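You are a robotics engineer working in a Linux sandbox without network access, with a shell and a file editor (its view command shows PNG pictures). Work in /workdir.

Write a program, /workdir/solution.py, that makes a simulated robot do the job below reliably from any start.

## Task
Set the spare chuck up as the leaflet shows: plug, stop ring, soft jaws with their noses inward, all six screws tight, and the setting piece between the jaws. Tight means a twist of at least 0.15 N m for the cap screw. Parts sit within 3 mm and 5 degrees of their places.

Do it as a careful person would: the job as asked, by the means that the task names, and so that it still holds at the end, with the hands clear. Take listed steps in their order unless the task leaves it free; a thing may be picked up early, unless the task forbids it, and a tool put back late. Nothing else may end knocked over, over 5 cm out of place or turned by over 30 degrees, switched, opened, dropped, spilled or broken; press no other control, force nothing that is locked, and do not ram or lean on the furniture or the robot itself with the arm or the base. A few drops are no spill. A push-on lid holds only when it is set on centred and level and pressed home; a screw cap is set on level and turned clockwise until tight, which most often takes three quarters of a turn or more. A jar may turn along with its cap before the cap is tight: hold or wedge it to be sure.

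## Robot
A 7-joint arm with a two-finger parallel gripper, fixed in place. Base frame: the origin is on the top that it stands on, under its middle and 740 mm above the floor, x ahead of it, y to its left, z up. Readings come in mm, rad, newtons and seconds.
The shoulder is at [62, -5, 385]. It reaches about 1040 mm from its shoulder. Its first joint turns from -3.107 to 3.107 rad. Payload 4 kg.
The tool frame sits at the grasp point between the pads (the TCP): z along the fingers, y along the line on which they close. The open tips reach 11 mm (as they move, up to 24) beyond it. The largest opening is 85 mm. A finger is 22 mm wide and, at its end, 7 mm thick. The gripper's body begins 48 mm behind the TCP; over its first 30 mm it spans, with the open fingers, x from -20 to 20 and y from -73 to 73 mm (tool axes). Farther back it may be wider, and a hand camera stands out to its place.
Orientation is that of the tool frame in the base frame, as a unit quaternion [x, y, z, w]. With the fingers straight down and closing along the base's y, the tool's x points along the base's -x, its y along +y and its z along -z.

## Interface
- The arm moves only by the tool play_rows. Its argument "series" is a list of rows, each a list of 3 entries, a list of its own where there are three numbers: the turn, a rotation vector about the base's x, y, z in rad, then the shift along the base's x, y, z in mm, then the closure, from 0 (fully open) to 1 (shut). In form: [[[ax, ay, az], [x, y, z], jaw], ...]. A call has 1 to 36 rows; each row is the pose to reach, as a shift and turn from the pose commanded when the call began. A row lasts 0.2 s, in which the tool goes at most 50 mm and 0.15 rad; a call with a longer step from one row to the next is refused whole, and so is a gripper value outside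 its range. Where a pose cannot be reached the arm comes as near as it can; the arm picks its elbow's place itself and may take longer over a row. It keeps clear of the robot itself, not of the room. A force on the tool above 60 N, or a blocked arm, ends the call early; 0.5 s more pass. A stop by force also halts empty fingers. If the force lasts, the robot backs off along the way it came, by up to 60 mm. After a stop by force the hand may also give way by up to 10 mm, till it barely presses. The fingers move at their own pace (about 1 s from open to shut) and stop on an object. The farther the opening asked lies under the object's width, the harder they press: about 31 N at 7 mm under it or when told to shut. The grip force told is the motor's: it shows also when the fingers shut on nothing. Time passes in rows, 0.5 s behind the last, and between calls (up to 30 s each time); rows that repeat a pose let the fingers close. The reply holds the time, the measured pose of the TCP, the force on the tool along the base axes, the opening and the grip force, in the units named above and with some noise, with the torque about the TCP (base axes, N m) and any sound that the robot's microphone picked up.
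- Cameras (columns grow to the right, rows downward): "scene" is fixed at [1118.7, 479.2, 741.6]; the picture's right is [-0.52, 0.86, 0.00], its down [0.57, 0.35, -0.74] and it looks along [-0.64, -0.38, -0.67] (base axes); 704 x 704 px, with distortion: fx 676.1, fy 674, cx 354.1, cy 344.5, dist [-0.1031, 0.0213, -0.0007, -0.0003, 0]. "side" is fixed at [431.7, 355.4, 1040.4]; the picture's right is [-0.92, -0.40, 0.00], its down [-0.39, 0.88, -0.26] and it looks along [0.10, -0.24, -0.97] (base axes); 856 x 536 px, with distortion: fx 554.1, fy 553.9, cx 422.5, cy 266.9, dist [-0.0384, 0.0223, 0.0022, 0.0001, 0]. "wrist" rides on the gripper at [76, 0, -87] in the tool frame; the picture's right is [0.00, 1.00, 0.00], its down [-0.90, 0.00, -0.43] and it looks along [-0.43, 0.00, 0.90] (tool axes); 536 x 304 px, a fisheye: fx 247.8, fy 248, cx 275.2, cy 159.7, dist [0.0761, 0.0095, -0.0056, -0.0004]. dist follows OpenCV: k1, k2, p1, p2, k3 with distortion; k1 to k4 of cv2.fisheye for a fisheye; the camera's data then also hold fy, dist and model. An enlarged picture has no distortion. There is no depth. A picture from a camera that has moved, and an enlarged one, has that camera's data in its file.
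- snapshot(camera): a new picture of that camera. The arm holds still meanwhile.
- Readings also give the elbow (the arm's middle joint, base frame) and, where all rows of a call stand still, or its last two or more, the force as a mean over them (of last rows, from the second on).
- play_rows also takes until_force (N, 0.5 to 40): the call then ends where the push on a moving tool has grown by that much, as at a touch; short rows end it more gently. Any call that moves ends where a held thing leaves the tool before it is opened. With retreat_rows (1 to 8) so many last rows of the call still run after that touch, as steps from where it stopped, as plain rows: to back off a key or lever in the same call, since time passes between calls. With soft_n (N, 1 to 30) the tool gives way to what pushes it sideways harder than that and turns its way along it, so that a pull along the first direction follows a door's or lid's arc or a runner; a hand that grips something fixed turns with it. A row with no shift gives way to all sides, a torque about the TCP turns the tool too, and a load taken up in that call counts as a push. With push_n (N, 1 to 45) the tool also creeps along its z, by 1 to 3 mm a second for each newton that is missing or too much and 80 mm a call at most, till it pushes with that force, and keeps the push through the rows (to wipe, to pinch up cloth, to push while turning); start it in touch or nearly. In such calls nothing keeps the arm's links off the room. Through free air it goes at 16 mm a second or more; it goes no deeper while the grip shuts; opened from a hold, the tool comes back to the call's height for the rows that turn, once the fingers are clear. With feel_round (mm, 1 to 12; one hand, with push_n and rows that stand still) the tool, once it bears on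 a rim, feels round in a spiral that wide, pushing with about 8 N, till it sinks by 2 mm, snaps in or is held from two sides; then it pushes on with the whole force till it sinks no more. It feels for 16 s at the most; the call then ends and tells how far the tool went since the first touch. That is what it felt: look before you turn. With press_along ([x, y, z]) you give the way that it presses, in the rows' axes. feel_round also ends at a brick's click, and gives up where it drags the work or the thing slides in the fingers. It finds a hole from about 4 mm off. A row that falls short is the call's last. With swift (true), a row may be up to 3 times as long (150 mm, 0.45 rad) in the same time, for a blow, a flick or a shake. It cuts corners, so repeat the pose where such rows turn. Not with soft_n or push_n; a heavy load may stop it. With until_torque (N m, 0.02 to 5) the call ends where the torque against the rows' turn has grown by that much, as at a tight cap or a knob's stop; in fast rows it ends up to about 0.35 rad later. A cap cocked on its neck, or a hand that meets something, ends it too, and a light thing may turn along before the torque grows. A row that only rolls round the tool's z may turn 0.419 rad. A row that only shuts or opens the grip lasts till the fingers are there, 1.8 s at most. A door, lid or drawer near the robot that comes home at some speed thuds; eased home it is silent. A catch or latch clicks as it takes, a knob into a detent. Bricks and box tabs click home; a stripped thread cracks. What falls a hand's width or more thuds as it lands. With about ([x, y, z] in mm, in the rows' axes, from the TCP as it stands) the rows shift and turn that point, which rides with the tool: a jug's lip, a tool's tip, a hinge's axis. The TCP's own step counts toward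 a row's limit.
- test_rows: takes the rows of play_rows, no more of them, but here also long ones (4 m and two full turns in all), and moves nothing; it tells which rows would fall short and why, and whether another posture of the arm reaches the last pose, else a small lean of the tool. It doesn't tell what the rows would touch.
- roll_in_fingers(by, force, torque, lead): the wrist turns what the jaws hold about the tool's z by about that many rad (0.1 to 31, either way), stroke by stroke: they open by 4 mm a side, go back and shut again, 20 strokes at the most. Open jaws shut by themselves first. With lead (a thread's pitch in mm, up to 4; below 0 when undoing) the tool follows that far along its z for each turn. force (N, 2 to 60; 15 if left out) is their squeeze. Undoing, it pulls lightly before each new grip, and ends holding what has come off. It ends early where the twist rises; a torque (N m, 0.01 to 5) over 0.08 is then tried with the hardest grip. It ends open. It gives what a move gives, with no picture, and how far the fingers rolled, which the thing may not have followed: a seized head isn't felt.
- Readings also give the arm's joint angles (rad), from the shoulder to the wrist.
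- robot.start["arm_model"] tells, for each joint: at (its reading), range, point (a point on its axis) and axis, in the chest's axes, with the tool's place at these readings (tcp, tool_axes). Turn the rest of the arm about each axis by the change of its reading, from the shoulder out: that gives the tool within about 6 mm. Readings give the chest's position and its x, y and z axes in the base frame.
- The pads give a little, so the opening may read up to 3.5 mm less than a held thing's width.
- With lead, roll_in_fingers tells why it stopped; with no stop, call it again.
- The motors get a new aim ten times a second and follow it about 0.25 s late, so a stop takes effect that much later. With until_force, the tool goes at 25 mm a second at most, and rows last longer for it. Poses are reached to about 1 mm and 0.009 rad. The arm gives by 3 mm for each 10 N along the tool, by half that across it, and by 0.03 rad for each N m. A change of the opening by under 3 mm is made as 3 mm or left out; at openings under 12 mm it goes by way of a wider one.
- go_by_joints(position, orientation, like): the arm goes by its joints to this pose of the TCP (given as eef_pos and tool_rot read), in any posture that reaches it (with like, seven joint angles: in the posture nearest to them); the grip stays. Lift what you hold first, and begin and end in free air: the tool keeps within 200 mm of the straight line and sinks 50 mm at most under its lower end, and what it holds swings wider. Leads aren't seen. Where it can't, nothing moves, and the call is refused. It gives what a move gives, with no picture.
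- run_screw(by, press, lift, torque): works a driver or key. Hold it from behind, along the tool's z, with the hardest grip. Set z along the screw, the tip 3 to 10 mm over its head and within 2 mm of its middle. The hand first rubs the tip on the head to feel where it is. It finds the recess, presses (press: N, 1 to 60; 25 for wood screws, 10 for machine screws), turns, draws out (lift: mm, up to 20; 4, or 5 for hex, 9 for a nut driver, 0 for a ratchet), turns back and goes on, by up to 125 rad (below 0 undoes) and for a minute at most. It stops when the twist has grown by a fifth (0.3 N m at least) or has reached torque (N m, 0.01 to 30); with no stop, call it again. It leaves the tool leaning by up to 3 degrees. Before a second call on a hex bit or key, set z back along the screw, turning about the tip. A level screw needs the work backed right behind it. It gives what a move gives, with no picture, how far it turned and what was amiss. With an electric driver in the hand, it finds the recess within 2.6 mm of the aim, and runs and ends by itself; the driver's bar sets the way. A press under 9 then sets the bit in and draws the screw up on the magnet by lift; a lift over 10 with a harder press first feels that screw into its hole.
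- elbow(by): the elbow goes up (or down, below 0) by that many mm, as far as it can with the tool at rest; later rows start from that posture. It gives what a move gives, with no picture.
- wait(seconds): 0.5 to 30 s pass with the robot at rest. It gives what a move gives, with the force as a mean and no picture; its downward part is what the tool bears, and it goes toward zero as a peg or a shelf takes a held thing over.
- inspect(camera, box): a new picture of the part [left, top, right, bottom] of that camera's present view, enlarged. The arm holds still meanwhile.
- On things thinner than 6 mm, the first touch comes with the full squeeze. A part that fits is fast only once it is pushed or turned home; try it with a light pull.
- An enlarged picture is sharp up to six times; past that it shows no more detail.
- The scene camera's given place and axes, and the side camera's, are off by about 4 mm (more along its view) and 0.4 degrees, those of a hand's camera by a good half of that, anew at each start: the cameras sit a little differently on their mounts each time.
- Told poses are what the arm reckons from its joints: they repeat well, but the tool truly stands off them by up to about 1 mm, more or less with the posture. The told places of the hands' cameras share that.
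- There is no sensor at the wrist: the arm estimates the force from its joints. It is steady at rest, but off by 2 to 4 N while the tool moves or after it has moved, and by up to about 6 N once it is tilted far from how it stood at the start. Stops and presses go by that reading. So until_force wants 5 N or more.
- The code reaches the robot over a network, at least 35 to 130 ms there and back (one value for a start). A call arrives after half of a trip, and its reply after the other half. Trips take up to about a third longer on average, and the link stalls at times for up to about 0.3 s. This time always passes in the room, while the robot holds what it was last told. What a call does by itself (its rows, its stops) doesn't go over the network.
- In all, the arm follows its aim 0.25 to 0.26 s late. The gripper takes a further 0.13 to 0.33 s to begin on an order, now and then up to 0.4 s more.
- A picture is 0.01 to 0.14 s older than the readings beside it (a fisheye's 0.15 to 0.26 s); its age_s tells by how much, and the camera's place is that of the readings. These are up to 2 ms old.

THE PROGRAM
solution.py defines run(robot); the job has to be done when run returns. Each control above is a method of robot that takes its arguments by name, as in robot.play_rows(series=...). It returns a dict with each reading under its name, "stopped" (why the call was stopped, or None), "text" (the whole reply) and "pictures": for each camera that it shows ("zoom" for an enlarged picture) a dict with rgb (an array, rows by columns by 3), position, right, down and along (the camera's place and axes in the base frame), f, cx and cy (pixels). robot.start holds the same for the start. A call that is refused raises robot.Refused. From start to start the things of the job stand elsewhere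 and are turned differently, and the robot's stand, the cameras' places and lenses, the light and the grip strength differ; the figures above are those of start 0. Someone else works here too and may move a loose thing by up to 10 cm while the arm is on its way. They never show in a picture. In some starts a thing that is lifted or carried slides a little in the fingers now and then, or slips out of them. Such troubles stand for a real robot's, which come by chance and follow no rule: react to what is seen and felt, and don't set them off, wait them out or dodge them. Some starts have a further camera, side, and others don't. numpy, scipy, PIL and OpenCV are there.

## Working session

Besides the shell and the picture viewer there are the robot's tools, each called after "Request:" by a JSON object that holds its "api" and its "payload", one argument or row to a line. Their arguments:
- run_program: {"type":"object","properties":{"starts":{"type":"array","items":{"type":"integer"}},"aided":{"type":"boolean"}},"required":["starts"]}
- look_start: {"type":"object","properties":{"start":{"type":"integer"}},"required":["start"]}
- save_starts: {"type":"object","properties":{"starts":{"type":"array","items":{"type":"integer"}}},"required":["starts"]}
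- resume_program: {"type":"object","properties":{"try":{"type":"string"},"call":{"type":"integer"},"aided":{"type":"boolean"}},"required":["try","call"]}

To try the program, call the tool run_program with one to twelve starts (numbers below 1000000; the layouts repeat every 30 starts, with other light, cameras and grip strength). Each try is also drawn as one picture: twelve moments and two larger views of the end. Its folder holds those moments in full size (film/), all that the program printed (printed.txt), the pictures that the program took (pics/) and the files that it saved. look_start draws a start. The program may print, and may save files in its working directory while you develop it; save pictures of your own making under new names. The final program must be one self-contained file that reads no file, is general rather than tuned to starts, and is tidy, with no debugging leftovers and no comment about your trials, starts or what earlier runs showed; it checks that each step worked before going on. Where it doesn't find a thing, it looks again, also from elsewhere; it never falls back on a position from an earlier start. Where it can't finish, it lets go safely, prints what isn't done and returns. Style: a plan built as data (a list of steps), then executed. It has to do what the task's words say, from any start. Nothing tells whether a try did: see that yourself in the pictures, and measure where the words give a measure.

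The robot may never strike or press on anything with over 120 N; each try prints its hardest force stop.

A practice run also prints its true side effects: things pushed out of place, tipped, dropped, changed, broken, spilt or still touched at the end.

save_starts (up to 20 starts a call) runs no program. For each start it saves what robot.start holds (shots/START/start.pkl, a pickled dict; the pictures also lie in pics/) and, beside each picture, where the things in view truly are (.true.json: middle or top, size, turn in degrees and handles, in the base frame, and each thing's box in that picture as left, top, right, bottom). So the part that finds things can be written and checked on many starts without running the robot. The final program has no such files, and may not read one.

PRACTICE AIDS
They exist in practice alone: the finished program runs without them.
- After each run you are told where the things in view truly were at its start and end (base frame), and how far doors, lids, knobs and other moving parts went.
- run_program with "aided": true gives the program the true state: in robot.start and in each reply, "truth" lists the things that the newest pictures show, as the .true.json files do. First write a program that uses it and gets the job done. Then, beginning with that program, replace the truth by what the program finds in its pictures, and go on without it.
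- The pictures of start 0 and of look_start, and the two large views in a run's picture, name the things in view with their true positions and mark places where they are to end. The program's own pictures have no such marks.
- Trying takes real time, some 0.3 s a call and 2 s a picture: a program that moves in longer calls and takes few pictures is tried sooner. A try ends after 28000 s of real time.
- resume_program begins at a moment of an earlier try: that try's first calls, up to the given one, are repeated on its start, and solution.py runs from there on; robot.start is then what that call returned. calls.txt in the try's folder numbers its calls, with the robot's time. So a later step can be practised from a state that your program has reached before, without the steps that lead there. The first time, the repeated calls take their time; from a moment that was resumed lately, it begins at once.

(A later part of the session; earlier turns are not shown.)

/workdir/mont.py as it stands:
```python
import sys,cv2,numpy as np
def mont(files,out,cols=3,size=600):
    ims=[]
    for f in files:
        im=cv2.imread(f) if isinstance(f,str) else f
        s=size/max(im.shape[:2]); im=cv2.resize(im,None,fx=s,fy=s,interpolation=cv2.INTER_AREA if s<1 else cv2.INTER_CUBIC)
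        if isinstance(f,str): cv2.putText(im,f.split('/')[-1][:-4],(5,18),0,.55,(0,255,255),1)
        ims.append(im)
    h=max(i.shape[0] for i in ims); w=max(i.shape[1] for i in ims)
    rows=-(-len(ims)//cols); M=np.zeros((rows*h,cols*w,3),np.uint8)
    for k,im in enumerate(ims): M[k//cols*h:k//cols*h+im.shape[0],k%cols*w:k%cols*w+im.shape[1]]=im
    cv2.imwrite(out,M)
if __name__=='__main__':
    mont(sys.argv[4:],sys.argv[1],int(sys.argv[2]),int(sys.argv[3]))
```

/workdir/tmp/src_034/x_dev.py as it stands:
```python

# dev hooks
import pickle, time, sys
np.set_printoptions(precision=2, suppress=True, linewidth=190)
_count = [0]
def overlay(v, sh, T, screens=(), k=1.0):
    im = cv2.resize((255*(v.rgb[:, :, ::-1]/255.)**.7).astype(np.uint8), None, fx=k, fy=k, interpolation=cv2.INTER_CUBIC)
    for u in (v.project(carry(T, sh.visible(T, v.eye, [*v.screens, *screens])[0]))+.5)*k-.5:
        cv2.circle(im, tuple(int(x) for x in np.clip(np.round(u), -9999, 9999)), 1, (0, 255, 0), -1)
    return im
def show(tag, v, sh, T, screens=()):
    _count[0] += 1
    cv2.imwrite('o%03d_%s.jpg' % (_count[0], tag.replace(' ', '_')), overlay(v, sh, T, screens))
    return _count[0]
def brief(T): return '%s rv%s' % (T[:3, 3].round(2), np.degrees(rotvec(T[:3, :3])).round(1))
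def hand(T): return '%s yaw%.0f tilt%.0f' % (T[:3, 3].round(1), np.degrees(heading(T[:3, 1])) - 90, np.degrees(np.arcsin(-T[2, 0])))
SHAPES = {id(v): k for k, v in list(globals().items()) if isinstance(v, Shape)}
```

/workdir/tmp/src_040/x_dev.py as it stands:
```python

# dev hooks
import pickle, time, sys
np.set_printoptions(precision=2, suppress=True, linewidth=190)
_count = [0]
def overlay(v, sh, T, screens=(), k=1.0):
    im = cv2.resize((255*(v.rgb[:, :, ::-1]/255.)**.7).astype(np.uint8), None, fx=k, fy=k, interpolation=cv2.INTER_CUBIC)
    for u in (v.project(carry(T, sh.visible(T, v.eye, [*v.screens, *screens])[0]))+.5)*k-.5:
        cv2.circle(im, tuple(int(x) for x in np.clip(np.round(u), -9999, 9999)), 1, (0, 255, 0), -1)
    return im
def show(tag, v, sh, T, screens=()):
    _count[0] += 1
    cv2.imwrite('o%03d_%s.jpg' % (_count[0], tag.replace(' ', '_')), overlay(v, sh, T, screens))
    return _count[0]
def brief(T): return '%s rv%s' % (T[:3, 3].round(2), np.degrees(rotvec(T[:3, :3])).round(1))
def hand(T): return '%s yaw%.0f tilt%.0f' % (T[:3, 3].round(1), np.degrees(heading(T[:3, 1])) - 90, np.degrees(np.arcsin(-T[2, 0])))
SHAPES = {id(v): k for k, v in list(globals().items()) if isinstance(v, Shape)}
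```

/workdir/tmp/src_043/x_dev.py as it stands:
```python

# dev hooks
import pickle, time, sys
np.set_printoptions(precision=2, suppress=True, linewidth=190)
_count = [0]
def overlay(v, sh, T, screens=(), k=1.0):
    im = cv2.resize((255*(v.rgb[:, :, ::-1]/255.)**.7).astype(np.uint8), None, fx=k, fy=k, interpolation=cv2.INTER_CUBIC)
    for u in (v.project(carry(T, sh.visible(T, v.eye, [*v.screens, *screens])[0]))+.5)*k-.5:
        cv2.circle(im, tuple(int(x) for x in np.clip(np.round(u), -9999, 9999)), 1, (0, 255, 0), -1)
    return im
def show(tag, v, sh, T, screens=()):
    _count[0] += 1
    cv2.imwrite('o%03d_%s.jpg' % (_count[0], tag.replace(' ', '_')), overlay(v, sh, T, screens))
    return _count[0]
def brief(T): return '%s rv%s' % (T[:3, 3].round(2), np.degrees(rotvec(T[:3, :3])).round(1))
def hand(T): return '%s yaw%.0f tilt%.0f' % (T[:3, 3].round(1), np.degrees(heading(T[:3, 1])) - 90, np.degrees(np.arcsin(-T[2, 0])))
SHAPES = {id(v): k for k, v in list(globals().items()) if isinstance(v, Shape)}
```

```bash
cd /workdir && cat lib.py hooks.py; wc -l runs/045_start313/log.txt; grep -v '^  *$' runs/045_start313/log.txt | cut -c1-170 | head -150
```

```text
import pickle,glob,json,sys
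sys.path.insert(0,"/workdir")
exec(''.join(open(f).read() for f in sorted(glob.glob('/workdir/src/[a-w]_*.py'))+['/workdir/src/x_dev.py']))
from mont import mont
STARTS=list(range(18))+[48]+list(range(19,30))
def load(s):
    st=pickle.load(open(f'/workdir/shots/{s}/start.pkl','rb')); T={}
    for f in glob.glob(f'/workdir/shots/{s}/pics/*.true.json'):
        for t in json.load(open(f))['things']: T[(t['name'],tuple(t['centre']))]=t
    return st,list(T.values())
def fits(pattern, tag=None, shape=None):
    for f in sorted(glob.glob('/workdir/runs/%s/fits.pkl' % pattern)):
        for r in pickle.load(open(f,'rb')):
            if (tag and r['tag']!=tag) or (shape and r['shape']!=shape): continue
            v=View.__new__(View); v.rgb=cv2.imdecode(r['jpg'],1); v.pose=r['pose']; v.focal=r['focal']; v.centre=r['centre']; v.size=np.array(v.rgb.shape[1::-1])
            v.tones=cv2.GaussianBlur(16*np.sqrt(v.rgb.astype(np.float32)),(0,0),0.9); v.tool=r['tool']; v.screens=hand_screens(r['opening'],r['tool']); r['run']=f.split('/')[-2]
            yield v,r
_named = {k: v for k, v in list(globals().items()) if isinstance(v, (Shape, Stance))}
_named.update({'TOPPLED%d' % i: s for i, s in enumerate(TOPPLED)})
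_ids = {id(v): k for k, v in _named.items()}
def state(run, n=None):
    class U(pickle.Unpickler):
        def persistent_load(self, k): return None if k == 'robot' else globals()[k[6:]] if k.startswith('class ') else _named[k]
    f = sorted(glob.glob('/workdir/runs/%s/state*.pkl' % run))[-1] if n is None else '/workdir/runs/%s/state%03d.pkl' % (run, n)
    return U(open(f, 'rb')).load()[1]

# dev run hooks
_calls = [0]; _fits = []; _job = [None]; _print = print
_log = open('log.txt', 'w', buffering=1)
def log(*a): _print(*a, file=_log)
def print(*a): log(*a); _print(' '.join(a)[:110])
_call = Arm.call
def call(self, control, aim, **a):
    try: r = _call(self, control, aim, **a)
    except Trouble as t: log('    REFUSED', control, hand(aim), str(t)[:100]); raise
    g = self.reading; _calls[0] += 1
    extra = [l[:60] for l in g['text'].split('\n') if any(w in l.lower() for w in ('sound', 'hear', 'thud', 'click', 'crack'))]
    log('    #%d t%.1f %s%s %s e%s F%s Mz%.2f w%.1f g%.0f q3,7%s %s %s' % (_calls[0], g['time_s'], control[:4], len(a.get('series', ())) or '', hand(self.tool), (self.tool - aim)[:3, 3].round(1), g['force'], g['moment'][2], g['grip_width'], g['gripper_force'], self.joints[[2, 6]].round(1), (r or '')[:70], extra or ''))
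    return r
Arm.call = call
_view = Arm.view
def view(self, picture, camera):
    _calls[0] += picture is not self.cameras[camera]; v = _view(self, picture, camera); v.n = _calls[0]; return v
Arm.view = view
_renew = Arm.renew_pictures
def renew_pictures(self): _renew(self); _calls[0] += len(self.corrections)
Arm.renew_pictures = renew_pictures
_named = {k: v for k, v in list(globals().items()) if isinstance(v, (Shape, Stance))}
_named.update({'%s%d' % (k, i): s for k in ('TOPPLED',) for i, s in enumerate(globals()[k])})
_ids = {id(v): k for k, v in _named.items()}
_classes = {k: v for k, v in list(globals().items()) if isinstance(v, type) and v.__module__ == __name__}
class _P(pickle.Pickler):
    def persistent_id(self, o):
        if type(o).__name__ == 'Robot': return 'robot'
        if isinstance(o, type) and _classes.get(o.__name__) is o: return 'class ' + o.__name__
        return _ids.get(id(o))
def record(tag, v, **k):
    a = _job[0].arm
    if hasattr(v, 'n'): _fits.append(dict(tag=tag, jpg=cv2.imencode('.png', v.rgb)[1], pose=v.pose, focal=v.focal, centre=v.centre, tool=a.tool, opening=a.opening, n=v.n, **k))
def keep(tag, v, sh, guess, fit, screens, note=''):
    n = show('%s_%s' % (tag, SHAPES.get(id(sh))), v, sh, fit[0], screens); a = _job[0].arm
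    R = a.tool[:3, :3] if tag in ('check_hold', 'sight_key') else np.eye(3)
    log('  o%03d %s %s q%.2f at %s d%s dr%s %s' % (n, tag, SHAPES.get(id(sh)), fit[1], brief(fit[0]), R.T @ (carry(fit[0], sh.middle) - carry(guess, sh.middle)), np.degrees(R.T @ rotvec(fit[0][:3, :3] @ guess[:3, :3].T)).round(1), note))
    record(tag, v, shape=SHAPES.get(id(sh)), guess=guess, fit=tuple(fit), bodies=[b.corners.astype(np.float32) for b in screens])
_refine = refine
def refine(view, shape, guess, *a, **k):
    fit = _refine(view, shape, guess, *a, **k); f = sys._getframe(1); who = f.f_code.co_name
    if who == 'examine': keep('examine6', view, shape, guess, fit, k.get('screens', ()))
    return fit
_bf = best_fit
def best_fit(fits):
    fit = _bf(fits); f = sys._getframe(1)
    if f.f_code.co_name == 'confirm': L = f.f_locals; keep('confirm', L['view'], L['shape'], L['place'], fit, L['bodies'], 'gap %.1f' % gap(fit.pose, L['place'])[0])
    return fit
_pin = pin_down
def pin_down(view, stance, guess, reach, screens=(), **k):
    fit = _pin(view, stance, guess, reach, screens, **k); who = sys._getframe(1).f_code.co_name
    if who != 'sightings': keep(who, view, stance.shape, guess @ stance.rest, fit, screens)
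    return fit
def _wrapfit(fn):
    def f(view, s, bodies, *a):
        t = time.process_time(); r = fn(view, s, bodies, *a)
        keep(fn.__name__, view, s.stance.shape, s.pose, (r.pose, r.score), bodies, '%s<-%s %.2f cpu%.1f' % (_ids[id(r.stance)], _ids[id(s.stance)], s.score, time.process_time() - t)); _fits[-1]['stance'] = _ids[id(s.stance)]; return r
    return f
level_fit, leaning_fit = _wrapfit(level_fit), _wrapfit(leaning_fit)
_ep = edge_peaks
def edge_peaks(view, stance, centre, reach, bodies):
    t = time.process_time(); r = _ep(view, stance, centre, reach, bodies)
    log('  peaks', _ids[id(stance)], 'cpu%.1f' % (time.process_time() - t), ['%s %.2f' % (anchor(p).round(), p.score) for p in sorted(r, key=lambda p: -p.score)[:4]])
    if stance is stances_of(stance.name)[0]:
        _count[0] += 1; cv2.imwrite('o%03d_overlook.jpg' % _count[0], view.rgb[..., ::-1]); record('overlook', view, shape=stance.name, point=centre, reach=reach, bodies=[b.corners.astype(np.float32) for b in bodies])
    return r
_fif = fit_in_fingers
def fit_in_fingers(view, shape, expected, tool):
    fit = _fif(view, shape, expected, tool); keep(sys._getframe(1).f_code.co_name, view, shape, expected, fit, ()); return fit
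_cal = calibrate
def calibrate(*a):
    r = _cal(*a); log('  chuck', brief(r[0]), 'mount', brief(r[1]), 'q%.2f' % r[2]); return r
_scan = Bench.scan
def scan(self, view, stances, *a):
    t = time.process_time(); _scan(self, view, stances, *a)
    log('  scan %.1fs' % (time.process_time() - t), ['%s %s %.2f' % (_ids[id(s.stance)], s.pose[:2, 3].round(), s.score) for s in self.loose if s.stance is not SCREW_IN_BLOCK])
Bench.scan = scan
_ph = Handler.plan_hold
def plan_hold(self, s, seat, failed):
    t = time.process_time(); r = _ph(self, s, seat, failed)
    log('  plan', _ids[id(s.stance)], r and ('w%.0f %s -> %s %s drop%d' % (r[1].width, hand(r[0] @ r[1].tool), _ids[id(r[2].stance)], r[2].place[:3, 3].round(), r[2].drop)), 'cpu%.1f' % (time.process_time() - t)); return r
Handler.plan_hold = plan_hold
_cp = choose_push
def choose_push(*a):
    t = time.process_time(); r = _cp(*a); log('  push', r and (hand(r[0]), r[1][:3, 3].round()), 'cpu%.1f' % (time.process_time() - t)); return r
_lk = Job.lower_key
def lower_key(self, point, yaw, passing, hover, depth):
    d = _lk(self, point, yaw, passing, hover, depth); log('  %s %s yaw %.0f height %.1f' % ('touch_off' if hover == 22 else 'tap', point, np.degrees(yaw), d)); return d
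Job.lower_key = lower_key
_sk = Job.stow_key
def stow_key(self, seat):
    log('  regrip z%.1f' % self.load.hold.tool[2, 3]); _sk(self, seat)
Job.stow_key = stow_key
_swing = Arm.swing_to; _rng = [None]; _drop = [None]
def swing_to(self, goal, joints, *a):
    job = _job[0]
    if _drop[0] is not None and job.load:
        length = gap(self.aim, goal)[0]
        if length > _drop[0]:
            q = self.joints + (joints - self.joints) * _drop[0] / length; _drop[0] = None
            _swing(self, self.linkage.forward(q), q); log('  DEV DROP at', job.held[:3, 3].round()); self.grip(job.load.hold.width + 8); self.grip(0); return 'dev drop'
        _drop[0] -= length
    return _swing(self, goal, joints)
Arm.swing_to = swing_to
_take = Handler.take
def take(self, s, hold):
    _take(self, s, hold); name = s.stance.name; D = globals().get('DROPS', {})
    if _rng[0] is None: _rng[0] = np.random.default_rng(int(self.arm.cameras['scene']['rgb'].sum()) + globals().get('SEED', 0))
    _drop[0] = _rng[0].uniform(0, globals().get('DROP_SPAN', 330)) if not s.fallen and _rng[0].random() < D.get(name, 0) else None
Handler.take = take
def logged(step):
    def action(job, *a):
        _job[0] = job; log('== %s  (call %d, t %.0f, wall %.0f)' % (step.what, _calls[0], job.arm.reading['time_s'], time.time() - _t0))
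        with open('state%03d.pkl' % _calls[0], 'wb') as f: _P(f).dump((step.what, job))
        step.action(job, *a)
    return step._replace(action=action)
_t0 = time.time()
if 'SKIP' in globals(): PLAN = [s for s in PLAN if not any(w in s.what for w in SKIP)]
PLAN = [logged(s) for s in PLAN]
_run = run
def run(robot):
    global PLAN, Job
    if globals().get('NOSIDE'): robot.start['pictures'].pop('side', None)
    if 'RESUME' in globals():
        class U(pickle.Unpickler):
            def persistent_load(self, k): return robot if k == 'robot' else _classes[k[6:]] if k.startswith('class ') else _named[k]
        what, job = U(open('/workdir/runs/%s/state%03d.pkl' % RESUME, 'rb')).load(); _calls[0] = RESUME[1]
        b = job.bench
        if not hasattr(b, 'margins'): b.margins = [b.fixed[4]]; b.fixed[4] = b.fixed[4].at(pose(-16 * b.frame[:3, 1]))
        PLAN = PLAN[[s.what for s in PLAN].index(what):]; Job = lambda robot: job
    try: _run(robot)
    finally: pickle.dump(_fits, open('fits.pkl', 'wb')); log('wall', time.time() - _t0, 'cpu', time.process_time())
370 runs/045_start313/log.txt
== tighten screw 1  (call 238, t 397, wall 481)
    #239 t403.4 go_b [383.6  57.9 166.7] yaw-240 tilt-25 e[ 0.1 -0.2 -0.2] F[-2.1, 2.5, 0.2] Mz0.25 w24.8 g0 q3,7[ 0.  -2.5]  
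    #240 t405.0 play1 [383.4  57.7 166.4] yaw-240 tilt-25 e[-0.1 -0.4 -0.5] F[-0.8, 3.2, 0.4] Mz0.09 w84.7 g0 q3,7[ 0.  -2.5]  
  peaks TOPPLED10 cpu0.2 ['[409.  99.   9.] 0.68', '[373.  87.   9.] 0.42', '[427. 102.   9.] 0.37']
  peaks TOPPLED13 cpu0.1 ['[374.  91.  11.] 0.37', '[376.  88.  11.] 0.36', '[445.  97.  11.] 0.23']
  o002 level_fit KEY q0.40 at [410.09 100.87 116.  ] rv[-179.5  -12.8    0. ] d[-8.21 47.77 51.27] dr[  21.5 -127.4  122.5] TOPPLED13<-TOPPLED10 0.68 cpu0.4
  o003 leaning_fit KEY q0.57 at [426.88  -4.25  13.15] rv[ -14.3 -100.7 -115.2] d[-0.58 -0.93 16.23] dr[ 2.1 26.   1. ] TOPPLED10<-TOPPLED10 0.68 cpu4.5
  o004 level_fit KEY q0.16 at [267.99  79.55   3.69] rv[67.1 67.  70.6] d[-0.7 -3.2  0. ] dr[ 0.   0.  -5.6] TOPPLED10<-TOPPLED10 0.42 cpu0.5
  o005 leaning_fit KEY q0.49 at [275.22  74.64  16.49] rv[89.2 43.9 99.3] d[ 6.22 -8.75 16.32] dr[36.8 -1.8 -3. ] TOPPLED10<-TOPPLED10 0.42 cpu4.9
  o006 level_fit KEY q0.34 at [418.62 102.08 116.  ] rv[-179.5  -12.8    0. ] d[-5.71 46.75 51.27] dr[  -4.9  124.9 -118. ] TOPPLED13<-TOPPLED10 0.37 cpu0.5
  o007 leaning_fit KEY q0.42 at [424.58  14.18  12.33] rv[  12.6  -71.3 -160.6] d[-8.85  1.34 44.02] dr[38.9 -4.6 12.1] TOPPLED10<-TOPPLED10 0.37 cpu4.8
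  o008 level_fit KEY q0.41 at [432.13 208.32   3.69] rv[86.9  5.2  5.5] d[ -5.49  53.48 -51.27] dr[-89.6 -26.2 -14.5] TOPPLED10<-TOPPLED13 0.23 cpu0.4
  o009 leaning_fit KEY q0.37 at [433.25 200.35   2.95] rv[78.4  7.8 -0.6] d[ -6.03  46.38 -43.73] dr[-99.1 -21.9 -10.3] TOPPLED10<-TOPPLED13 0.23 cpu4.4
  plan TOPPLED10 w76 [414.7  99.6  40.8] yaw-76 tilt27 -> KEY_IN_STAND [319. -51.   6.] drop0 cpu0.3
    #246 t438.1 go_b [425.2 125.3  86.1] yaw-76 tilt27 e[-0.  -0.2 -0.1] F[-0.7, 1.6, 0.7] Mz0.27 w84.7 g0 q3,7[0.  1.1]  
    #247 t439.2 play2 [425.1 125.4  75.2] yaw-76 tilt27 e[-0.1 -0.1 -0.8] F[-1.3, 1.3, 2.1] Mz0.13 w84.7 g0 q3,7[0.  1.1]  
    #248 t440.0 play1 [425.  125.4  75.4] yaw-76 tilt27 e[-0.2 -0.1 -0.6] F[-1.2, 1.3, 2.1] Mz0.13 w84.7 g0 q3,7[0.  1.1]  
  o010 examine KEY q0.39 at [424.62   0.73  20.61] rv[   7.1 -120.5 -126.9] d[ 3.07  5.87 -0.  ] dr[-0.   0.  -7.1] 
  o011 level_fit KEY q0.00 at [428.3  -49.57   3.69] rv[   6.8 -120.6 -127.1] d[  4.1  -44.19 -16.23] dr[ -3.1 -25.9  -5.6] TOPPLED10<-TOPPLED10 1.57 cpu0.8
  o012 leaning_fit KEY q0.43 at [380.32 201.43  23.1 ] rv[95.9  9.5 16.2] d[-21.12  93.91  -5.85] dr[ -35.1   16.  -169.3] TOPPLED10<-TOPPLED10 1.57 cpu4.6
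    #250 t446.9 play1 [425.5 125.6  86.5] yaw-76 tilt27 e[0.3 0.1 0.3] F[-1.2, 3.0, 0.2] Mz0.32 w84.7 g0 q3,7[0.  1.1]  
    #251 t451.5 go_b [412.9  68.1 166.7] yaw-90 tilt-25 e[ 0.5  0.2 -0.2] F[-0.9, 1.6, 1.2] Mz-0.05 w84.7 g0 q3,7[-0.   2.4]  
    #252 t452.3 play1 [412.8  68.2 166.5] yaw-90 tilt-25 e[ 0.4  0.3 -0.4] F[-0.9, 1.6, 1.2] Mz-0.05 w84.7 g0 q3,7[-0.   2.4]  
  peaks TOPPLED10 cpu0.2 ['[407. 101.   9.] 0.72', '[425. 101.   9.] 0.42', '[374.  92.   9.] 0.35']
  peaks TOPPLED13 cpu0.2 ['[432.  96.  11.] 0.49', '[404.  91.  11.] 0.48', '[375.  87.  11.] 0.15']
  o014 level_fit KEY q0.73 at [409.88  98.75 116.  ] rv[-179.6  -12.6   -0. ] d[-6.39 43.92 51.27] dr[  21.3 -127.3  122.4] TOPPLED13<-TOPPLED10 0.72 cpu0.4
  o015 leaning_fit KEY q0.60 at [426.25  -1.63  17.57] rv[ -14.1 -111.  -111.6] d[ 1.77  0.92 12.8 ] dr[-4.8 22.1 -1.9] TOPPLED10<-TOPPLED10 0.72 cpu4.5
  o016 level_fit KEY q0.00 at [431.8   -3.43   3.69] rv[   4.7 -121.6 -128.2] d[ -5.1  -41.37 -51.27] dr[  14.6 -127.7  121.9] TOPPLED10<-TOPPLED13 0.49 cpu0.4
  o017 leaning_fit KEY q0.35 at [429.     2.73  13.42] rv[ -19.2  -99.2 -112.3] d[-11.58 -36.31 -35.21] dr[  49.3 -113.8  101.7] TOPPLED10<-TOPPLED13 0.49 cpu4.4
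  o018 level_fit KEY q0.21 at [477.65  93.11   3.69] rv[ 67.1 -67.  -70.6] d[-1.49 -0.37 -0.  ] dr[-0.   0.  -1.8] TOPPLED10<-TOPPLED10 0.35 cpu0.4
  o019 leaning_fit KEY q0.25 at [455.09  85.48  12.22] rv[  76.2  -12.9 -159.5] d[-11.18  -1.54  41.46] dr[ 77.   25.6 -36.4] TOPPLED10<-TOPPLED10 0.35 cpu4.3
  plan TOPPLED13 w6 [411.2  89.4 110. ] yaw-262 tilt38 -> TOPPLED10 [739.  88.   4.] drop12 cpu19.1
    #257 t495.6 go_b [415.5  62.  144.9] yaw-262 tilt38 e[ 0.5  0.  -0.6] F[-0.6, -1.1, 1.4] Mz-0.06 w84.7 g0 q3,7[ 0.  -0.4]  
    #258 t497.4 play1 [415.5  62.  145. ] yaw-262 tilt38 e[ 0.5  0.  -0.5] F[-0.6, -1.2, 1.3] Mz-0.06 w15.3 g0 q3,7[ 0.  -0.4]  
  o020 examine KEY q0.24 at [410.78  98.57 116.  ] rv[-179.5  -13.6   -0. ] d[ 0.89 -0.19 -0.  ] dr[ 0.  -0.   0.7] 
  o021 level_fit KEY q0.22 at [410.28  99.05 116.  ] rv[-179.6  -11.3    0. ] d[ 0.39  0.3  -0.  ] dr[ 0.   0.  -0.8] TOPPLED13<-TOPPLED13 1.73 cpu0.4
  o022 leaning_fit KEY q0.13 at [411.19  80.21 125.91] rv[-177.6  -11.8   -0.8] d[  1.67 -16.5    9.95] dr[ 2.  -0.4 -0.4] TOPPLED13<-TOPPLED13 1.73 cpu4.3
    #260 t509.1 go_b [393.3 124.1 166.3] yaw-240 tilt-25 e[ 0.2  0.5 -0.6] F[-0.1, 1.3, -2.1] Mz0.28 w15.3 g0 q3,7[ 0.  -2.4]  
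    #261 t510.9 play1 [393.2 123.9 166.1] yaw-240 tilt-25 e[ 0.1  0.3 -0.8] F[-0.1, 1.3, -2.1] Mz0.30 w85.3 g0 q3,7[ 0.  -2.4]  
  peaks TOPPLED10 cpu0.2 ['[407. 102.   9.] 0.65', '[374.  90.   9.] 0.36', '[428. 102.   9.] 0.35']
  peaks TOPPLED13 cpu0.1 ['[430.  92.  11.] 0.46', '[410.  97.  11.] 0.44', '[374.  90.  11.] 0.08']
  o024 level_fit KEY q0.42 at [410.74  97.96 116.  ] rv[-180.    -1.2    0. ] d[-5.11 42.28 51.27] dr[  12.9 -125.   118.8] TOPPLED13<-TOPPLED10 0.65 cpu0.4
  o025 leaning_fit KEY q0.43 at [424.95  10.74  12.76] rv[   7.   -94.7 -145.1] d[ 1.59  7.62 29.36] dr[20.5  3.2 -2.9] TOPPLED10<-TOPPLED10 0.65 cpu4.5
  o026 level_fit KEY q0.00 at [434.11  -4.18   3.69] rv[   5.5 -121.2 -127.7] d[ -0.98 -38.62 -51.27] dr[  32.4 -116.9  113.3] TOPPLED10<-TOPPLED13 0.46 cpu0.4
  o027 leaning_fit KEY q0.46 at [430.22  -1.37  20.47] rv[  -8.  -117.8 -112.5] d[ -7.89 -36.11 -38.99] dr[  47.1 -101.   109.4] TOPPLED10<-TOPPLED13 0.46 cpu4.4
  o028 level_fit KEY q0.00 at [352.67 197.15   3.69] rv[86.9  6.   6.3] d[-60.17  48.52   0.  ] dr[-0.   0.  96.1] TOPPLED10<-TOPPLED10 0.36 cpu0.4
  o029 leaning_fit KEY q0.30 at [376.39 129.23 129.65] rv[  12.8 -173.8   29.9] d[-46.12  18.49  68.32] dr[-78.8 -88.3 -49.8] TOPPLED13<-TOPPLED10 0.36 cpu4.2
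  plan TOPPLED10 w22 [397.2 101.5  41.8] yaw-171 tilt10 -> TOPPLED10 [766.  82.   4.] drop0 cpu0.8
    #266 t533.9 go_b [404.2 105.8  85.7] yaw-171 tilt10 e[-0.2 -0.2 -0.3] F[-0.3, 0.7, -0.7] Mz0.08 w85.3 g0 q3,7[-0.  -0.3]  
    #267 t535.5 play1 [404.2 105.9  85.6] yaw-171 tilt10 e[-0.2 -0.1 -0.4] F[-0.2, 0.7, -0.7] Mz0.06 w36.7 g0 q3,7[-0.  -0.3]  
  o030 examine KEY q0.56 at [422.74  -2.51  16.25] rv[   3.8 -122.1 -128.7] d[-0.97  0.06 -0.  ] dr[-0.   0.  -4.3] 
  o031 level_fit KEY q0.24 at [411.18 100.67 116.  ] rv[179.8   7.6   0. ] d[-10.73  44.66  38.99] dr[ -30.1  115.9 -122. ] TOPPLED13<-TOPPLED10 1.46 cpu0.8
  o032 leaning_fit KEY q0.37 at [380.99  88.2  120.1 ] rv[-170.2  -14.1  -30.6] d[-21.43  40.33  47.07] dr[ -11.1  108.3 -107.3] TOPPLED13<-TOPPLED10 1.46 cpu4.5
  plan TOPPLED10 w76 [416.3 102.1  28.7] yaw-86 tilt0 -> TOPPLED10 [766.  82.   4.] drop0 cpu0.5
    #269 t547.1 go_b [416.3 102.1  73.5] yaw-87 tilt0 e[ 0.  -0.  -0.2] F[-0.6, 1.1, 0.1] Mz0.21 w36.7 g0 q3,7[-0.   1.3]  
    #270 t548.8 play1 [416.8 102.2  73.5] yaw-87 tilt-0 e[ 0.5  0.1 -0.2] F[-0.8, 1.7, 0.1] Mz0.15 w85.3 g0 q3,7[-0.   1.3]  
  o033 examine KEY q0.67 at [411.13  97.71  16.25] rv[86.8  6.1  6.4] d[  0.02 -14.94  -0.  ] dr[   0.    -0.  -175.5] 
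  o034 level_fit KEY q0.30 at [411.36 100.21 116.  ] rv[179.9   4.3  -0. ] d[-7.82 44.91 38.71] dr[   7.2 -130.   123.5] TOPPLED13<-TOPPLED10 1.56 cpu0.8
  o035 leaning_fit KEY q0.49 at [414.5   84.89 116.07] rv[-170.7  -11.2    2.9] d[-7.22 38.38 39.51] dr[ -14.8  137.9 -112.3] TOPPLED13<-TOPPLED10 1.56 cpu4.4
  plan TOPPLED10 w22 [404.   -9.2  38.9] yaw-172 tilt-0 -> TOPPLED10 [769.  40.   4.] drop0 cpu0.8
    #272 t556.6 play3 [416.2 102.2 138.3] yaw-87 tilt0 e[-0.1  0.1  0. ] F[2.1, 1.7, -1.0] Mz-0.04 w85.3 g0 q3,7[-0.   1.3]  
    #273 t560.7 go_b [404.6  -9.5 137.8] yaw-172 tilt-0 e[ 0.6 -0.3 -0.5] F[0.9, 3.0, 1.3] Mz0.10 w85.3 g0 q3,7[-0.   0.2]  
    #274 t562.0 play3 [403.9  -9.3  83.8] yaw-172 tilt-0 e[-0.1 -0.1 -0.1] F[-0.6, 1.1, 0.8] Mz0.07 w85.3 g0 q3,7[-0.   0.2]  
    #275 t563.6 play1 [404.   -9.3  83.7] yaw-172 tilt-0 e[ 0.  -0.1 -0.2] F[-0.6, 1.1, 0.7] Mz0.08 w36.0 g0 q3,7[-0.   0.2]  
  o036 examine KEY q0.55 at [432.35 -11.32  16.25] rv[   8.7 -119.6 -126. ] d[ 4.72  5.63 -0.  ] dr[   0.    -0.  -179.6] 
  o037 level_fit KEY q0.00 at [483.44  90.86  13.69] rv[ 84.7 -23.2 -24.5] d[34.7   0.68 -2.56] dr[  0.    0.  -38.7] TOPPLED10<-TOPPLED10 1.67 cpu0.8
  o038 leaning_fit KEY q0.00 at [492.68  76.47 108.01] rv[ 88.9 -35.9  -8.2] d[ 46.88 -15.1   82.9 ] dr[  5.9 -18.1 -35.5] TOPPLED10<-TOPPLED10 1.67 cpu4.6
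  plan TOPPLED10 w76 [416.8  94.5  32.5] yaw-82 tilt38 -> KEY_IN_STAND [319. -51.   6.] drop0 cpu0.3
    #277 t570.7 play2 [403.8  -9.3 123.2] yaw-172 tilt-0 e[-0.2 -0.1  0.2] F[-0.7, 1.4, -0.9] Mz0.08 w36.0 g0 q3,7[-0.   0.2]  
    #278 t573.5 go_b [412.8 122.3 124.9] yaw-82 tilt38 e[0.  0.4 0. ] F[-1.4, 1.5, -0.5] Mz0.21 w36.0 g0 q3,7[0.  0.4]  
    #279 t574.7 play3 [413.  121.8  68. ] yaw-82 tilt38 e[ 0.2 -0.1  0. ] F[0.8, 1.5, 1.6] Mz0.14 w36.0 g0 q3,7[0.  0.4]  
    #280 t576.3 play1 [413.  121.8  68.1] yaw-82 tilt38 e[ 0.2 -0.1  0.1] F[0.8, 1.5, 1.5] Mz0.12 w84.7 g0 q3,7[0.  0.4]  
  o039 examine KEY q0.45 at [425.5   -5.68  16.25] rv[   8.1 -119.9 -126.3] d[-6.25  5.72  0.  ] dr[ 0.  -0.  -0.6] 
  o040 level_fit KEY q0.00 at [429.07 -26.36   3.69] rv[   8.  -120.  -126.4] d[ -2.51 -14.94 -12.56] dr[ 0.  -0.  -0.8] TOPPLED10<-TOPPLED10 1.55 cpu0.8
  o041 leaning_fit KEY q0.36 at [434.04   9.84  19.33] rv[  14.7 -122.6 -120.7] d[-2.03 20.56 -1.07] dr[-3.8 -2.3  3.7] TOPPLED10<-TOPPLED10 1.55 cpu4.4
    #282 t588.7 go_b [419.5  62.2 166.5] yaw-90 tilt-25 e[ 0.3 -0.3 -0.4] F[-2.2, 0.7, 1.3] Mz-0.14 w84.7 g0 q3,7[-0.   2.4]  
    #283 t589.5 play1 [419.4  62.4 166.3] yaw-90 tilt-25 e[ 0.2 -0.1 -0.6] F[-2.2, 0.6, 1.2] Mz-0.16 w84.7 g0 q3,7[-0.   2.4]  
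  peaks TOPPLED10 cpu0.2 ['[408. 101.   9.] 0.69', '[426. 101.   9.] 0.40', '[372.  92.   9.] 0.31']
  peaks TOPPLED13 cpu0.1 ['[404.  88.  11.] 0.51', '[439.  95.  11.] 0.44', '[373.  90.  11.] 0.12']
  o043 level_fit KEY q0.36 at [410.82  97.34 116.  ] rv[-179.9   -4.7   -0. ] d[-6.25 42.   51.27] dr[  15.4 -125.8  119.9] TOPPLED13<-TOPPLED10 0.69 cpu0.4
  o044 leaning_fit KEY q0.51 at [426.44  -2.14  17.1 ] rv[-24.1 123.7 124.9] d[ 0.07 -0.25  9.88] dr[ -1.2 -13.2  -2.1] TOPPLED10<-TOPPLED10 0.69 cpu4.7
  o045 level_fit KEY q0.00 at [334.66  77.     3.69] rv[63.3 72.6 76.6] d[-47.18  -9.72 -51.27] dr[-46.4 -86.5  54.8] TOPPLED10<-TOPPLED13 0.44 cpu0.4
  o046 leaning_fit KEY q0.68 at [426.33  -2.81  21.88] rv[ -15.  -113.  -109.4] d[-21.05 -40.03 -36.32] dr[ 52.6 -96.9 103.7] TOPPLED10<-TOPPLED13 0.44 cpu4.5
  o047 level_fit KEY q0.00 at [352.69 198.44   3.69] rv[86.8  6.1  6.5] d[0.63 3.27 0.  ] dr[-0.  -0.  -6.6] TOPPLED10<-TOPPLED10 0.31 cpu0.4
  o048 leaning_fit KEY q0.29 at [299.66  87.07  57.67] rv[  1.5 100.6  -5.9] d[ -3.72 -55.57  40.29] dr[-68.7  72.3  59.2] TOPPLED13<-TOPPLED10 0.31 cpu4.4
  plan TOPPLED10 w6 [410.1  70.3  36.5] yaw-261 tilt2 -> TOPPLED10 [766.  82.   4.] drop0 cpu1.0
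    #288 t615.7 go_b [400.7  66.5 149.5] yaw-260 tilt2 e[ 0.2 -0.2 -0.2] F[-0.2, 1.1, 0.0] Mz0.06 w84.7 g0 q3,7[ 0.  -0.5]  
    #289 t617.5 play4 [400.4  66.7  80.4] yaw-261 tilt3 e[-0.1  0.   0.1] F[-0.5, 1.6, 0.1] Mz0.01 w84.7 g0 q3,7[-0.5 -0.7]  
    #290 t619.3 play1 [400.7  66.7  80.4] yaw-261 tilt3 e[0.2 0.  0.1] F[-0.6, 1.6, 0.1] Mz0.00 w15.6 g0 q3,7[-0.5 -0.7]  
  o049 examine KEY q0.33 at [424.31  -0.29  13.75] rv[   9.2 -119.4 -125.8] d[-3.2   2.01 -0.  ] dr[-0.   0.  -0.6] 
  o050 level_fit KEY q0.44 at [425.76  -8.54  13.69] rv[  10.4 -118.7 -125.1] d[-1.41 -6.6   0.12] dr[ 1.3 13.2  1. ] TOPPLED10<-TOPPLED10 1.51 cpu0.9
  o051 leaning_fit KEY q0.51 at [418.91  -1.06  47.56] rv[  11. -145. -104.] d[-3.38 -1.51 12.21] dr[-19.4   7.1  -5.4] TOPPLED10<-TOPPLED10 1.51 cpu4.6
    #292 t631.0 go_b [393.5 126.5 166.5] yaw-240 tilt-25 e[ 0.7  0.1 -0.4] F[-1.6, 2.8, -0.2] Mz0.07 w15.6 g0 q3,7[ 0.  -2.4]  
    #293 t632.9 play1 [393.4 126.5 166.3] yaw-240 tilt-25 e[ 0.6  0.1 -0.6] F[-1.5, 2.8, -0.3] Mz0.08 w85.3 g0 q3,7[ 0.  -2.4]  
  peaks TOPPLED10 cpu0.2 ['[407. 101.   9.] 0.65', '[374.  89.   9.] 0.36', '[428. 101.   9.] 0.36']
  peaks TOPPLED13 cpu0.1 ['[432.  95.  11.] 0.46', '[418.  90.  11.] 0.42', '[374.  86.  11.] 0.10']
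  o053 level_fit KEY q0.55 at [410.5  101.61 116.  ] rv[179.5  12.7   0. ] d[-5.07 46.19 51.27] dr[  21.5 -127.3  122.5] TOPPLED13<-TOPPLED10 0.65 cpu0.4
  o054 leaning_fit KEY q0.51 at [426.99  -4.14  14.75] rv[-26.8 119.1 125.7] d[ 2.02 -2.36  9.8 ] dr[  1.6 -16.   -2.3] TOPPLED10<-TOPPLED10 0.65 cpu4.5
  o055 level_fit KEY q0.00 at [432.93  -4.26   3.69] rv[   6.1 -121.  -127.5] d[ -4.57 -41.48 -51.27] dr[  16.1 -128.2  122.5] TOPPLED10<-TOPPLED13 0.46 cpu0.4
  o056 leaning_fit KEY q0.32 at [432.61   3.    19.61] rv[  12.7 -115.2 -132.9] d[ -7.79 -35.06 -30.46] dr[ -15.6  132.9 -116.5] TOPPLED10<-TOPPLED13 0.46 cpu4.2
  o057 level_fit KEY q0.00 at [354.06 197.2    3.69] rv[86.9  5.9  6.2] d[-58.68  48.8    0.  ] dr[-0.   0.  95.9] TOPPLED10<-TOPPLED10 0.36 cpu0.4
  o058 leaning_fit KEY q0.50 at [386.75  94.75 133.68] rv[ -29.9 -167.8    9.5] d[-44.1   -0.92  70.07] dr[-94.7 -59.7 -72.3] TOPPLED13<-TOPPLED10 0.36 cpu4.4
  plan TOPPLED13 w6 [381.7  83.7 128.2] yaw69 tilt38 -> TOPPLED10 [739.  88.   4.] drop12 cpu18.0
    #298 t667.0 play1 [392.7 126.1 193.8] yaw-240 tilt-25 e[-0.1 -0.3 -0.2] F[0.9, 1.9, -1.4] Mz0.17 w85.3 g0 q3,7[ 0.  -2.3]  
    #299 t672.7 go_b [376.7  55.9 201.1] yaw69 tilt38 e[ 0.2 -0.1 -0.6] F[-0.7, -1.3, 2.7] Mz0.10 w85.3 g0 q3,7[-0.  -0.6]  
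    #300 t673.9 play3 [376.2  56.6 163.1] yaw69 tilt38 e[-0.3  0.6 -0.2] F[-1.0, -1.5, 2.4] Mz0.11 w85.3 g0 q3,7[-0.  -0.5]  
    #301 t675.7 play1 [376.2  56.6 163.1] yaw69 tilt38 e[-0.3  0.6 -0.2] F[-1.1, -1.4, 2.4] Mz0.10 w15.6 g0 q3,7[-0.  -0.5]  
  o059 examine KEY q0.19 at [370.58  97.14 135.93] rv[126.7 127.9   0. ] d[ 4.52 11.75  0.  ] dr[  0.   -0.  -68.7] 
  o060 level_fit KEY q0.33 at [267.21  83.53  23.69] rv[68.  65.6 69.1] d[-51.31  -8.6  -50.07] dr[ 54.2 -92.9 -57.7] TOPPLED10<-TOPPLED13 1.50 cpu0.8
  o061 leaning_fit KEY q0.37 at [267.9   84.08  23.24] rv[63.5 70.9 64.1] d[-50.53  -6.72 -52.16] dr[ 49.1 -93.2 -51.3] TOPPLED10<-TOPPLED13 1.50 cpu4.6
    #303 t688.3 go_b [351.  110.9 167. ] yaw-240 tilt-25 e[-0.2 -0.3  0.1] F[-1.0, 0.4, 0.5] Mz0.19 w15.6 g0 q3,7[ 0.  -2.5]  
    #304 t690.1 play1 [351.1 111.  167. ] yaw-240 tilt-25 e[-0.1 -0.2  0.1] F[-1.0, 0.4, 0.5] Mz0.20 w85.3 g0 q3,7[ 0.  -2.5]  
  peaks TOPPLED10 cpu0.2 ['[410. 101.   9.] 0.80', '[425. 101.   9.] 0.41', '[374.  86.   9.] 0.38']
  peaks TOPPLED13 cpu0.1 ['[417.  91.  11.] 0.47', '[375.  95.  11.] 0.34', '[426. 104.  11.] 0.29']
  o063 level_fit KEY q0.26 at [409.54 101.26 116.  ] rv[179.1  18.4  -0. ] d[-9.45 46.04 51.27] dr[ -25.7  127.6 -123.6] TOPPLED13<-TOPPLED10 0.80 cpu0.4
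  o064 leaning_fit KEY q0.54 at [427.69  -4.09  18.31] rv[  -6.4 -116.8 -113.5] d[-0.37 -2.02 11.15] dr[-6.  14.4 -1.7] TOPPLED10<-TOPPLED10 0.80 cpu4.4
  o065 level_fit KEY q0.46 at [269.09  77.47   3.69] rv[66.9 67.3 71. ] d[-0.29 -3.93  0.  ] dr[ 0.  -0.  -5.1] TOPPLED10<-TOPPLED10 0.38 cpu0.3
  o066 leaning_fit KEY q0.23 at [314.22  83.99 105.96] rv[ -4.7 134.   -8.5] d[28.48 -2.59 59.06] dr[-95.   34.5  27.1] TOPPLED13<-TOPPLED10 0.38 cpu4.0
  plan TOPPLED10 w22 [374.1  60.2  28.1] yaw-90 tilt12 -> TOPPLED10 [766.  82.   4.] drop0 cpu0.8
    #308 t711.0 go_b [373.6  69.5 112. ] yaw-90 tilt12 e[-0.4 -0.  -0.4] F[-0.8, 0.8, 0.4] Mz0.19 w85.3 g0 q3,7[0.  0.7]  
    #309 t712.3 play3 [373.9  69.2  71.9] yaw-90 tilt12 e[-0.1 -0.3 -0.2] F[0.2, 1.7, 2.2] Mz0.20 w85.3 g0 q3,7[0.1 0.6]  
    #310 t713.9 play1 [373.9  69.2  72.1] yaw-90 tilt12 e[-0.1 -0.3  0. ] F[0.2, 1.6, 2.2] Mz0.24 w36.0 g0 q3,7[0.1 0.6]  
  o067 examine KEY q0.44 at [257.03  74.01   3.69] rv[65.9 68.8 72.5] d[-12.11  -1.38   0.  ] dr[ 0. -0.  2.] 
  o068 level_fit KEY q0.28 at [268.6   66.72   3.69] rv[65.9 68.8 72.5] d[-0.54 -8.63 -0.  ] dr[0.  0.  2.1] TOPPLED10<-TOPPLED10 1.46 cpu0.4
  o069 leaning_fit KEY q0.42 at [271.66  78.5   22.38] rv[84.8 59.6 81.8] d[ 2.63  0.08 14.04] dr[19.2  4.5 -0.7] TOPPLED10<-TOPPLED10 1.46 cpu4.4
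    #312 t725.3 go_b [376.7  47.8 166.7] yaw-90 tilt-25 e[ 0.6 -0.4 -0.2] F[-0.9, -0.7, 1.1] Mz0.05 w36.0 g0 q3,7[-0.1  2.5]  
    #313 t727.1 play1 [376.5  47.8 166.5] yaw-90 tilt-25 e[ 0.4 -0.4 -0.4] F[-0.9, -0.6, 1.1] Mz0.05 w84.7 g0 q3,7[-0.1  2.5]  
  peaks TOPPLED10 cpu0.2 ['[410. 102.   9.] 0.74', '[374.  90.   9.] 0.38', '[428. 102.   9.] 0.38']
  peaks TOPPLED13 cpu0.1 ['[389.  85.  11.] 0.43', '[374.  96.  11.] 0.35', '[427. 105.  11.] 0.29']
  o071 level_fit KEY q0.00 at [426.75  -2.56   3.69] rv[   9.5 -119.2 -125.6] d[-1.34 -1.46  0.  ] dr[ 0.  -0.  -1.9] TOPPLED10<-TOPPLED10 0.74 cpu0.4
  o072 leaning_fit KEY q0.58 at [427.38  -3.25  14.  ] rv[  -8.6 -112.1 -114.5] d[-0.77 -2.15  9.97] dr[-3.5 17.6 -0.9] TOPPLED10<-TOPPLED10 0.74 cpu4.3
  o073 level_fit KEY q0.45 at [279.28  78.94   3.69] rv[66.9 67.3 71. ] d[-52.23  -5.48 -51.27] dr[-44.6 -85.1  42.9] TOPPLED10<-TOPPLED13 0.43 cpu0.4
  o074 leaning_fit KEY q0.39 at [394.85  85.76 116.11] rv[-171.3  -53.9    0.1] d[5.22 1.38 0.11] dr[0.4 0.2 0.7] TOPPLED13<-TOPPLED13 0.43 cpu4.4
  o075 level_fit KEY q0.20 at [477.21  93.57   3.69] rv[ 66.9 -67.4 -71. ] d[-1.56  2.35  0.  ] dr[-0.  -0.  -2.3] TOPPLED10<-TOPPLED10 0.38 cpu0.4
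  o076 leaning_fit KEY q0.50 at [481.43  84.64  33.2 ] rv[ -3.6 -87.4  -4.7] d[ 2.89 -1.67 29.08] dr[-89.3   2.4  -1.3] TOPPLED10<-TOPPLED10 0.38 cpu4.3
  o077 level_fit KEY q0.00 at [431.    -1.61   3.69] rv[   8.5 -119.7 -126.2] d[-2.11  0.4  -0.  ] dr[-0.  -0.  11.8] TOPPLED10<-TOPPLED10 0.38 cpu0.4
  o078 leaning_fit KEY q0.44 at [430.92   0.28  13.3 ] rv[-27.3 111.8 130.9] d[-3.97  1.6  14.09] dr[  5.4 -17.2  11.9] TOPPLED10<-TOPPLED10 0.38 cpu4.4
  plan TOPPLED10 w22 [379.1 112.7  68.4] yaw-92 tilt51 -> TOPPLED10 [776.  65.   4.] drop0 cpu6.6
    #319 t760.8 go_b [381.8 147.6 126.9] yaw-92 tilt51 e[ 0.1 -0.2 -0.6] F[-2.5, 2.4, 0.4] Mz0.56 w84.7 g0 q3,7[0.  0.4]  
    #320 t762.0 play3 [382.  147.8  96.6] yaw-92 tilt51 e[0.3 0.  0.1] F[1.1, 3.4, 2.0] Mz0.16 w84.7 g0 q3,7[0.  0.3]  
    #321 t763.6 play1 [382.1 147.9  96.6] yaw-92 tilt51 e[0.4 0.1 0.1] F[1.1, 3.5, 2.0] Mz0.14 w36.0 g0 q3,7[0.  0.3]  
  o079 examine KEY q0.22 at [457.4  119.74  39.42] rv[ 84.  -26.8 -28.2] d[  0.44 -10.81  -0.  ] dr[  0.   -0.  -18.1] 
  o080 level_fit KEY q0.26 at [366.62  22.99 116.  ] rv[-179.9    5.4    0. ] d[-57.12 -67.01  22.19] dr[-129.    10.5 -123.7] TOPPLED13<-TOPPLED10 1.50 cpu0.8
  o081 leaning_fit KEY q0.00 at [474.88 111.48  40.39] rv[ -1.2 -86.   -8.7] d[-6.38 27.73  8.7 ] dr[ 4.1  1.1 -1.1] TOPPLED10<-TOPPLED10 1.50 cpu4.3
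    #323 t776.1 go_b [379.2  64.4 166.8] yaw-90 tilt-25 e[ 0.1  0.  -0.1] F[-0.1, -0.5, 1.2] Mz0.11 w36.0 g0 q3,7[-0.   2.5]  
    #324 t777.8 play1 [379.2  64.4 166.7] yaw-90 tilt-25 e[ 0.1  0.  -0.2] F[0.0, -0.6, 1.2] Mz0.10 w85.3 g0 q3,7[-0.   2.5]  
  peaks TOPPLED10 cpu0.2 ['[410. 100.   9.] 0.66', '[374.  91.   9.] 0.36', '[428. 103.   9.] 0.36']
  peaks TOPPLED13 cpu0.1 ['[390.  90.  11.] 0.50', '[426.  94.  11.] 0.44', '[375.  92.  11.] 0.35']
  o083 level_fit KEY q0.00 at [426.28  -2.04   3.69] rv[   9.2 -119.3 -125.7] d[-1.61  0.91  0.  ] dr[ 0.  -0.  -2.2] TOPPLED10<-TOPPLED10 0.66 cpu0.4
  o084 leaning_fit KEY q0.57 at [426.08  -1.99  22.35] rv[  -9.3 -117.8 -111.1] d[-1.37  1.07 13.54] dr[-7.9 16.3 -2.4] TOPPLED10<-TOPPLED10 0.66 cpu4.6
```

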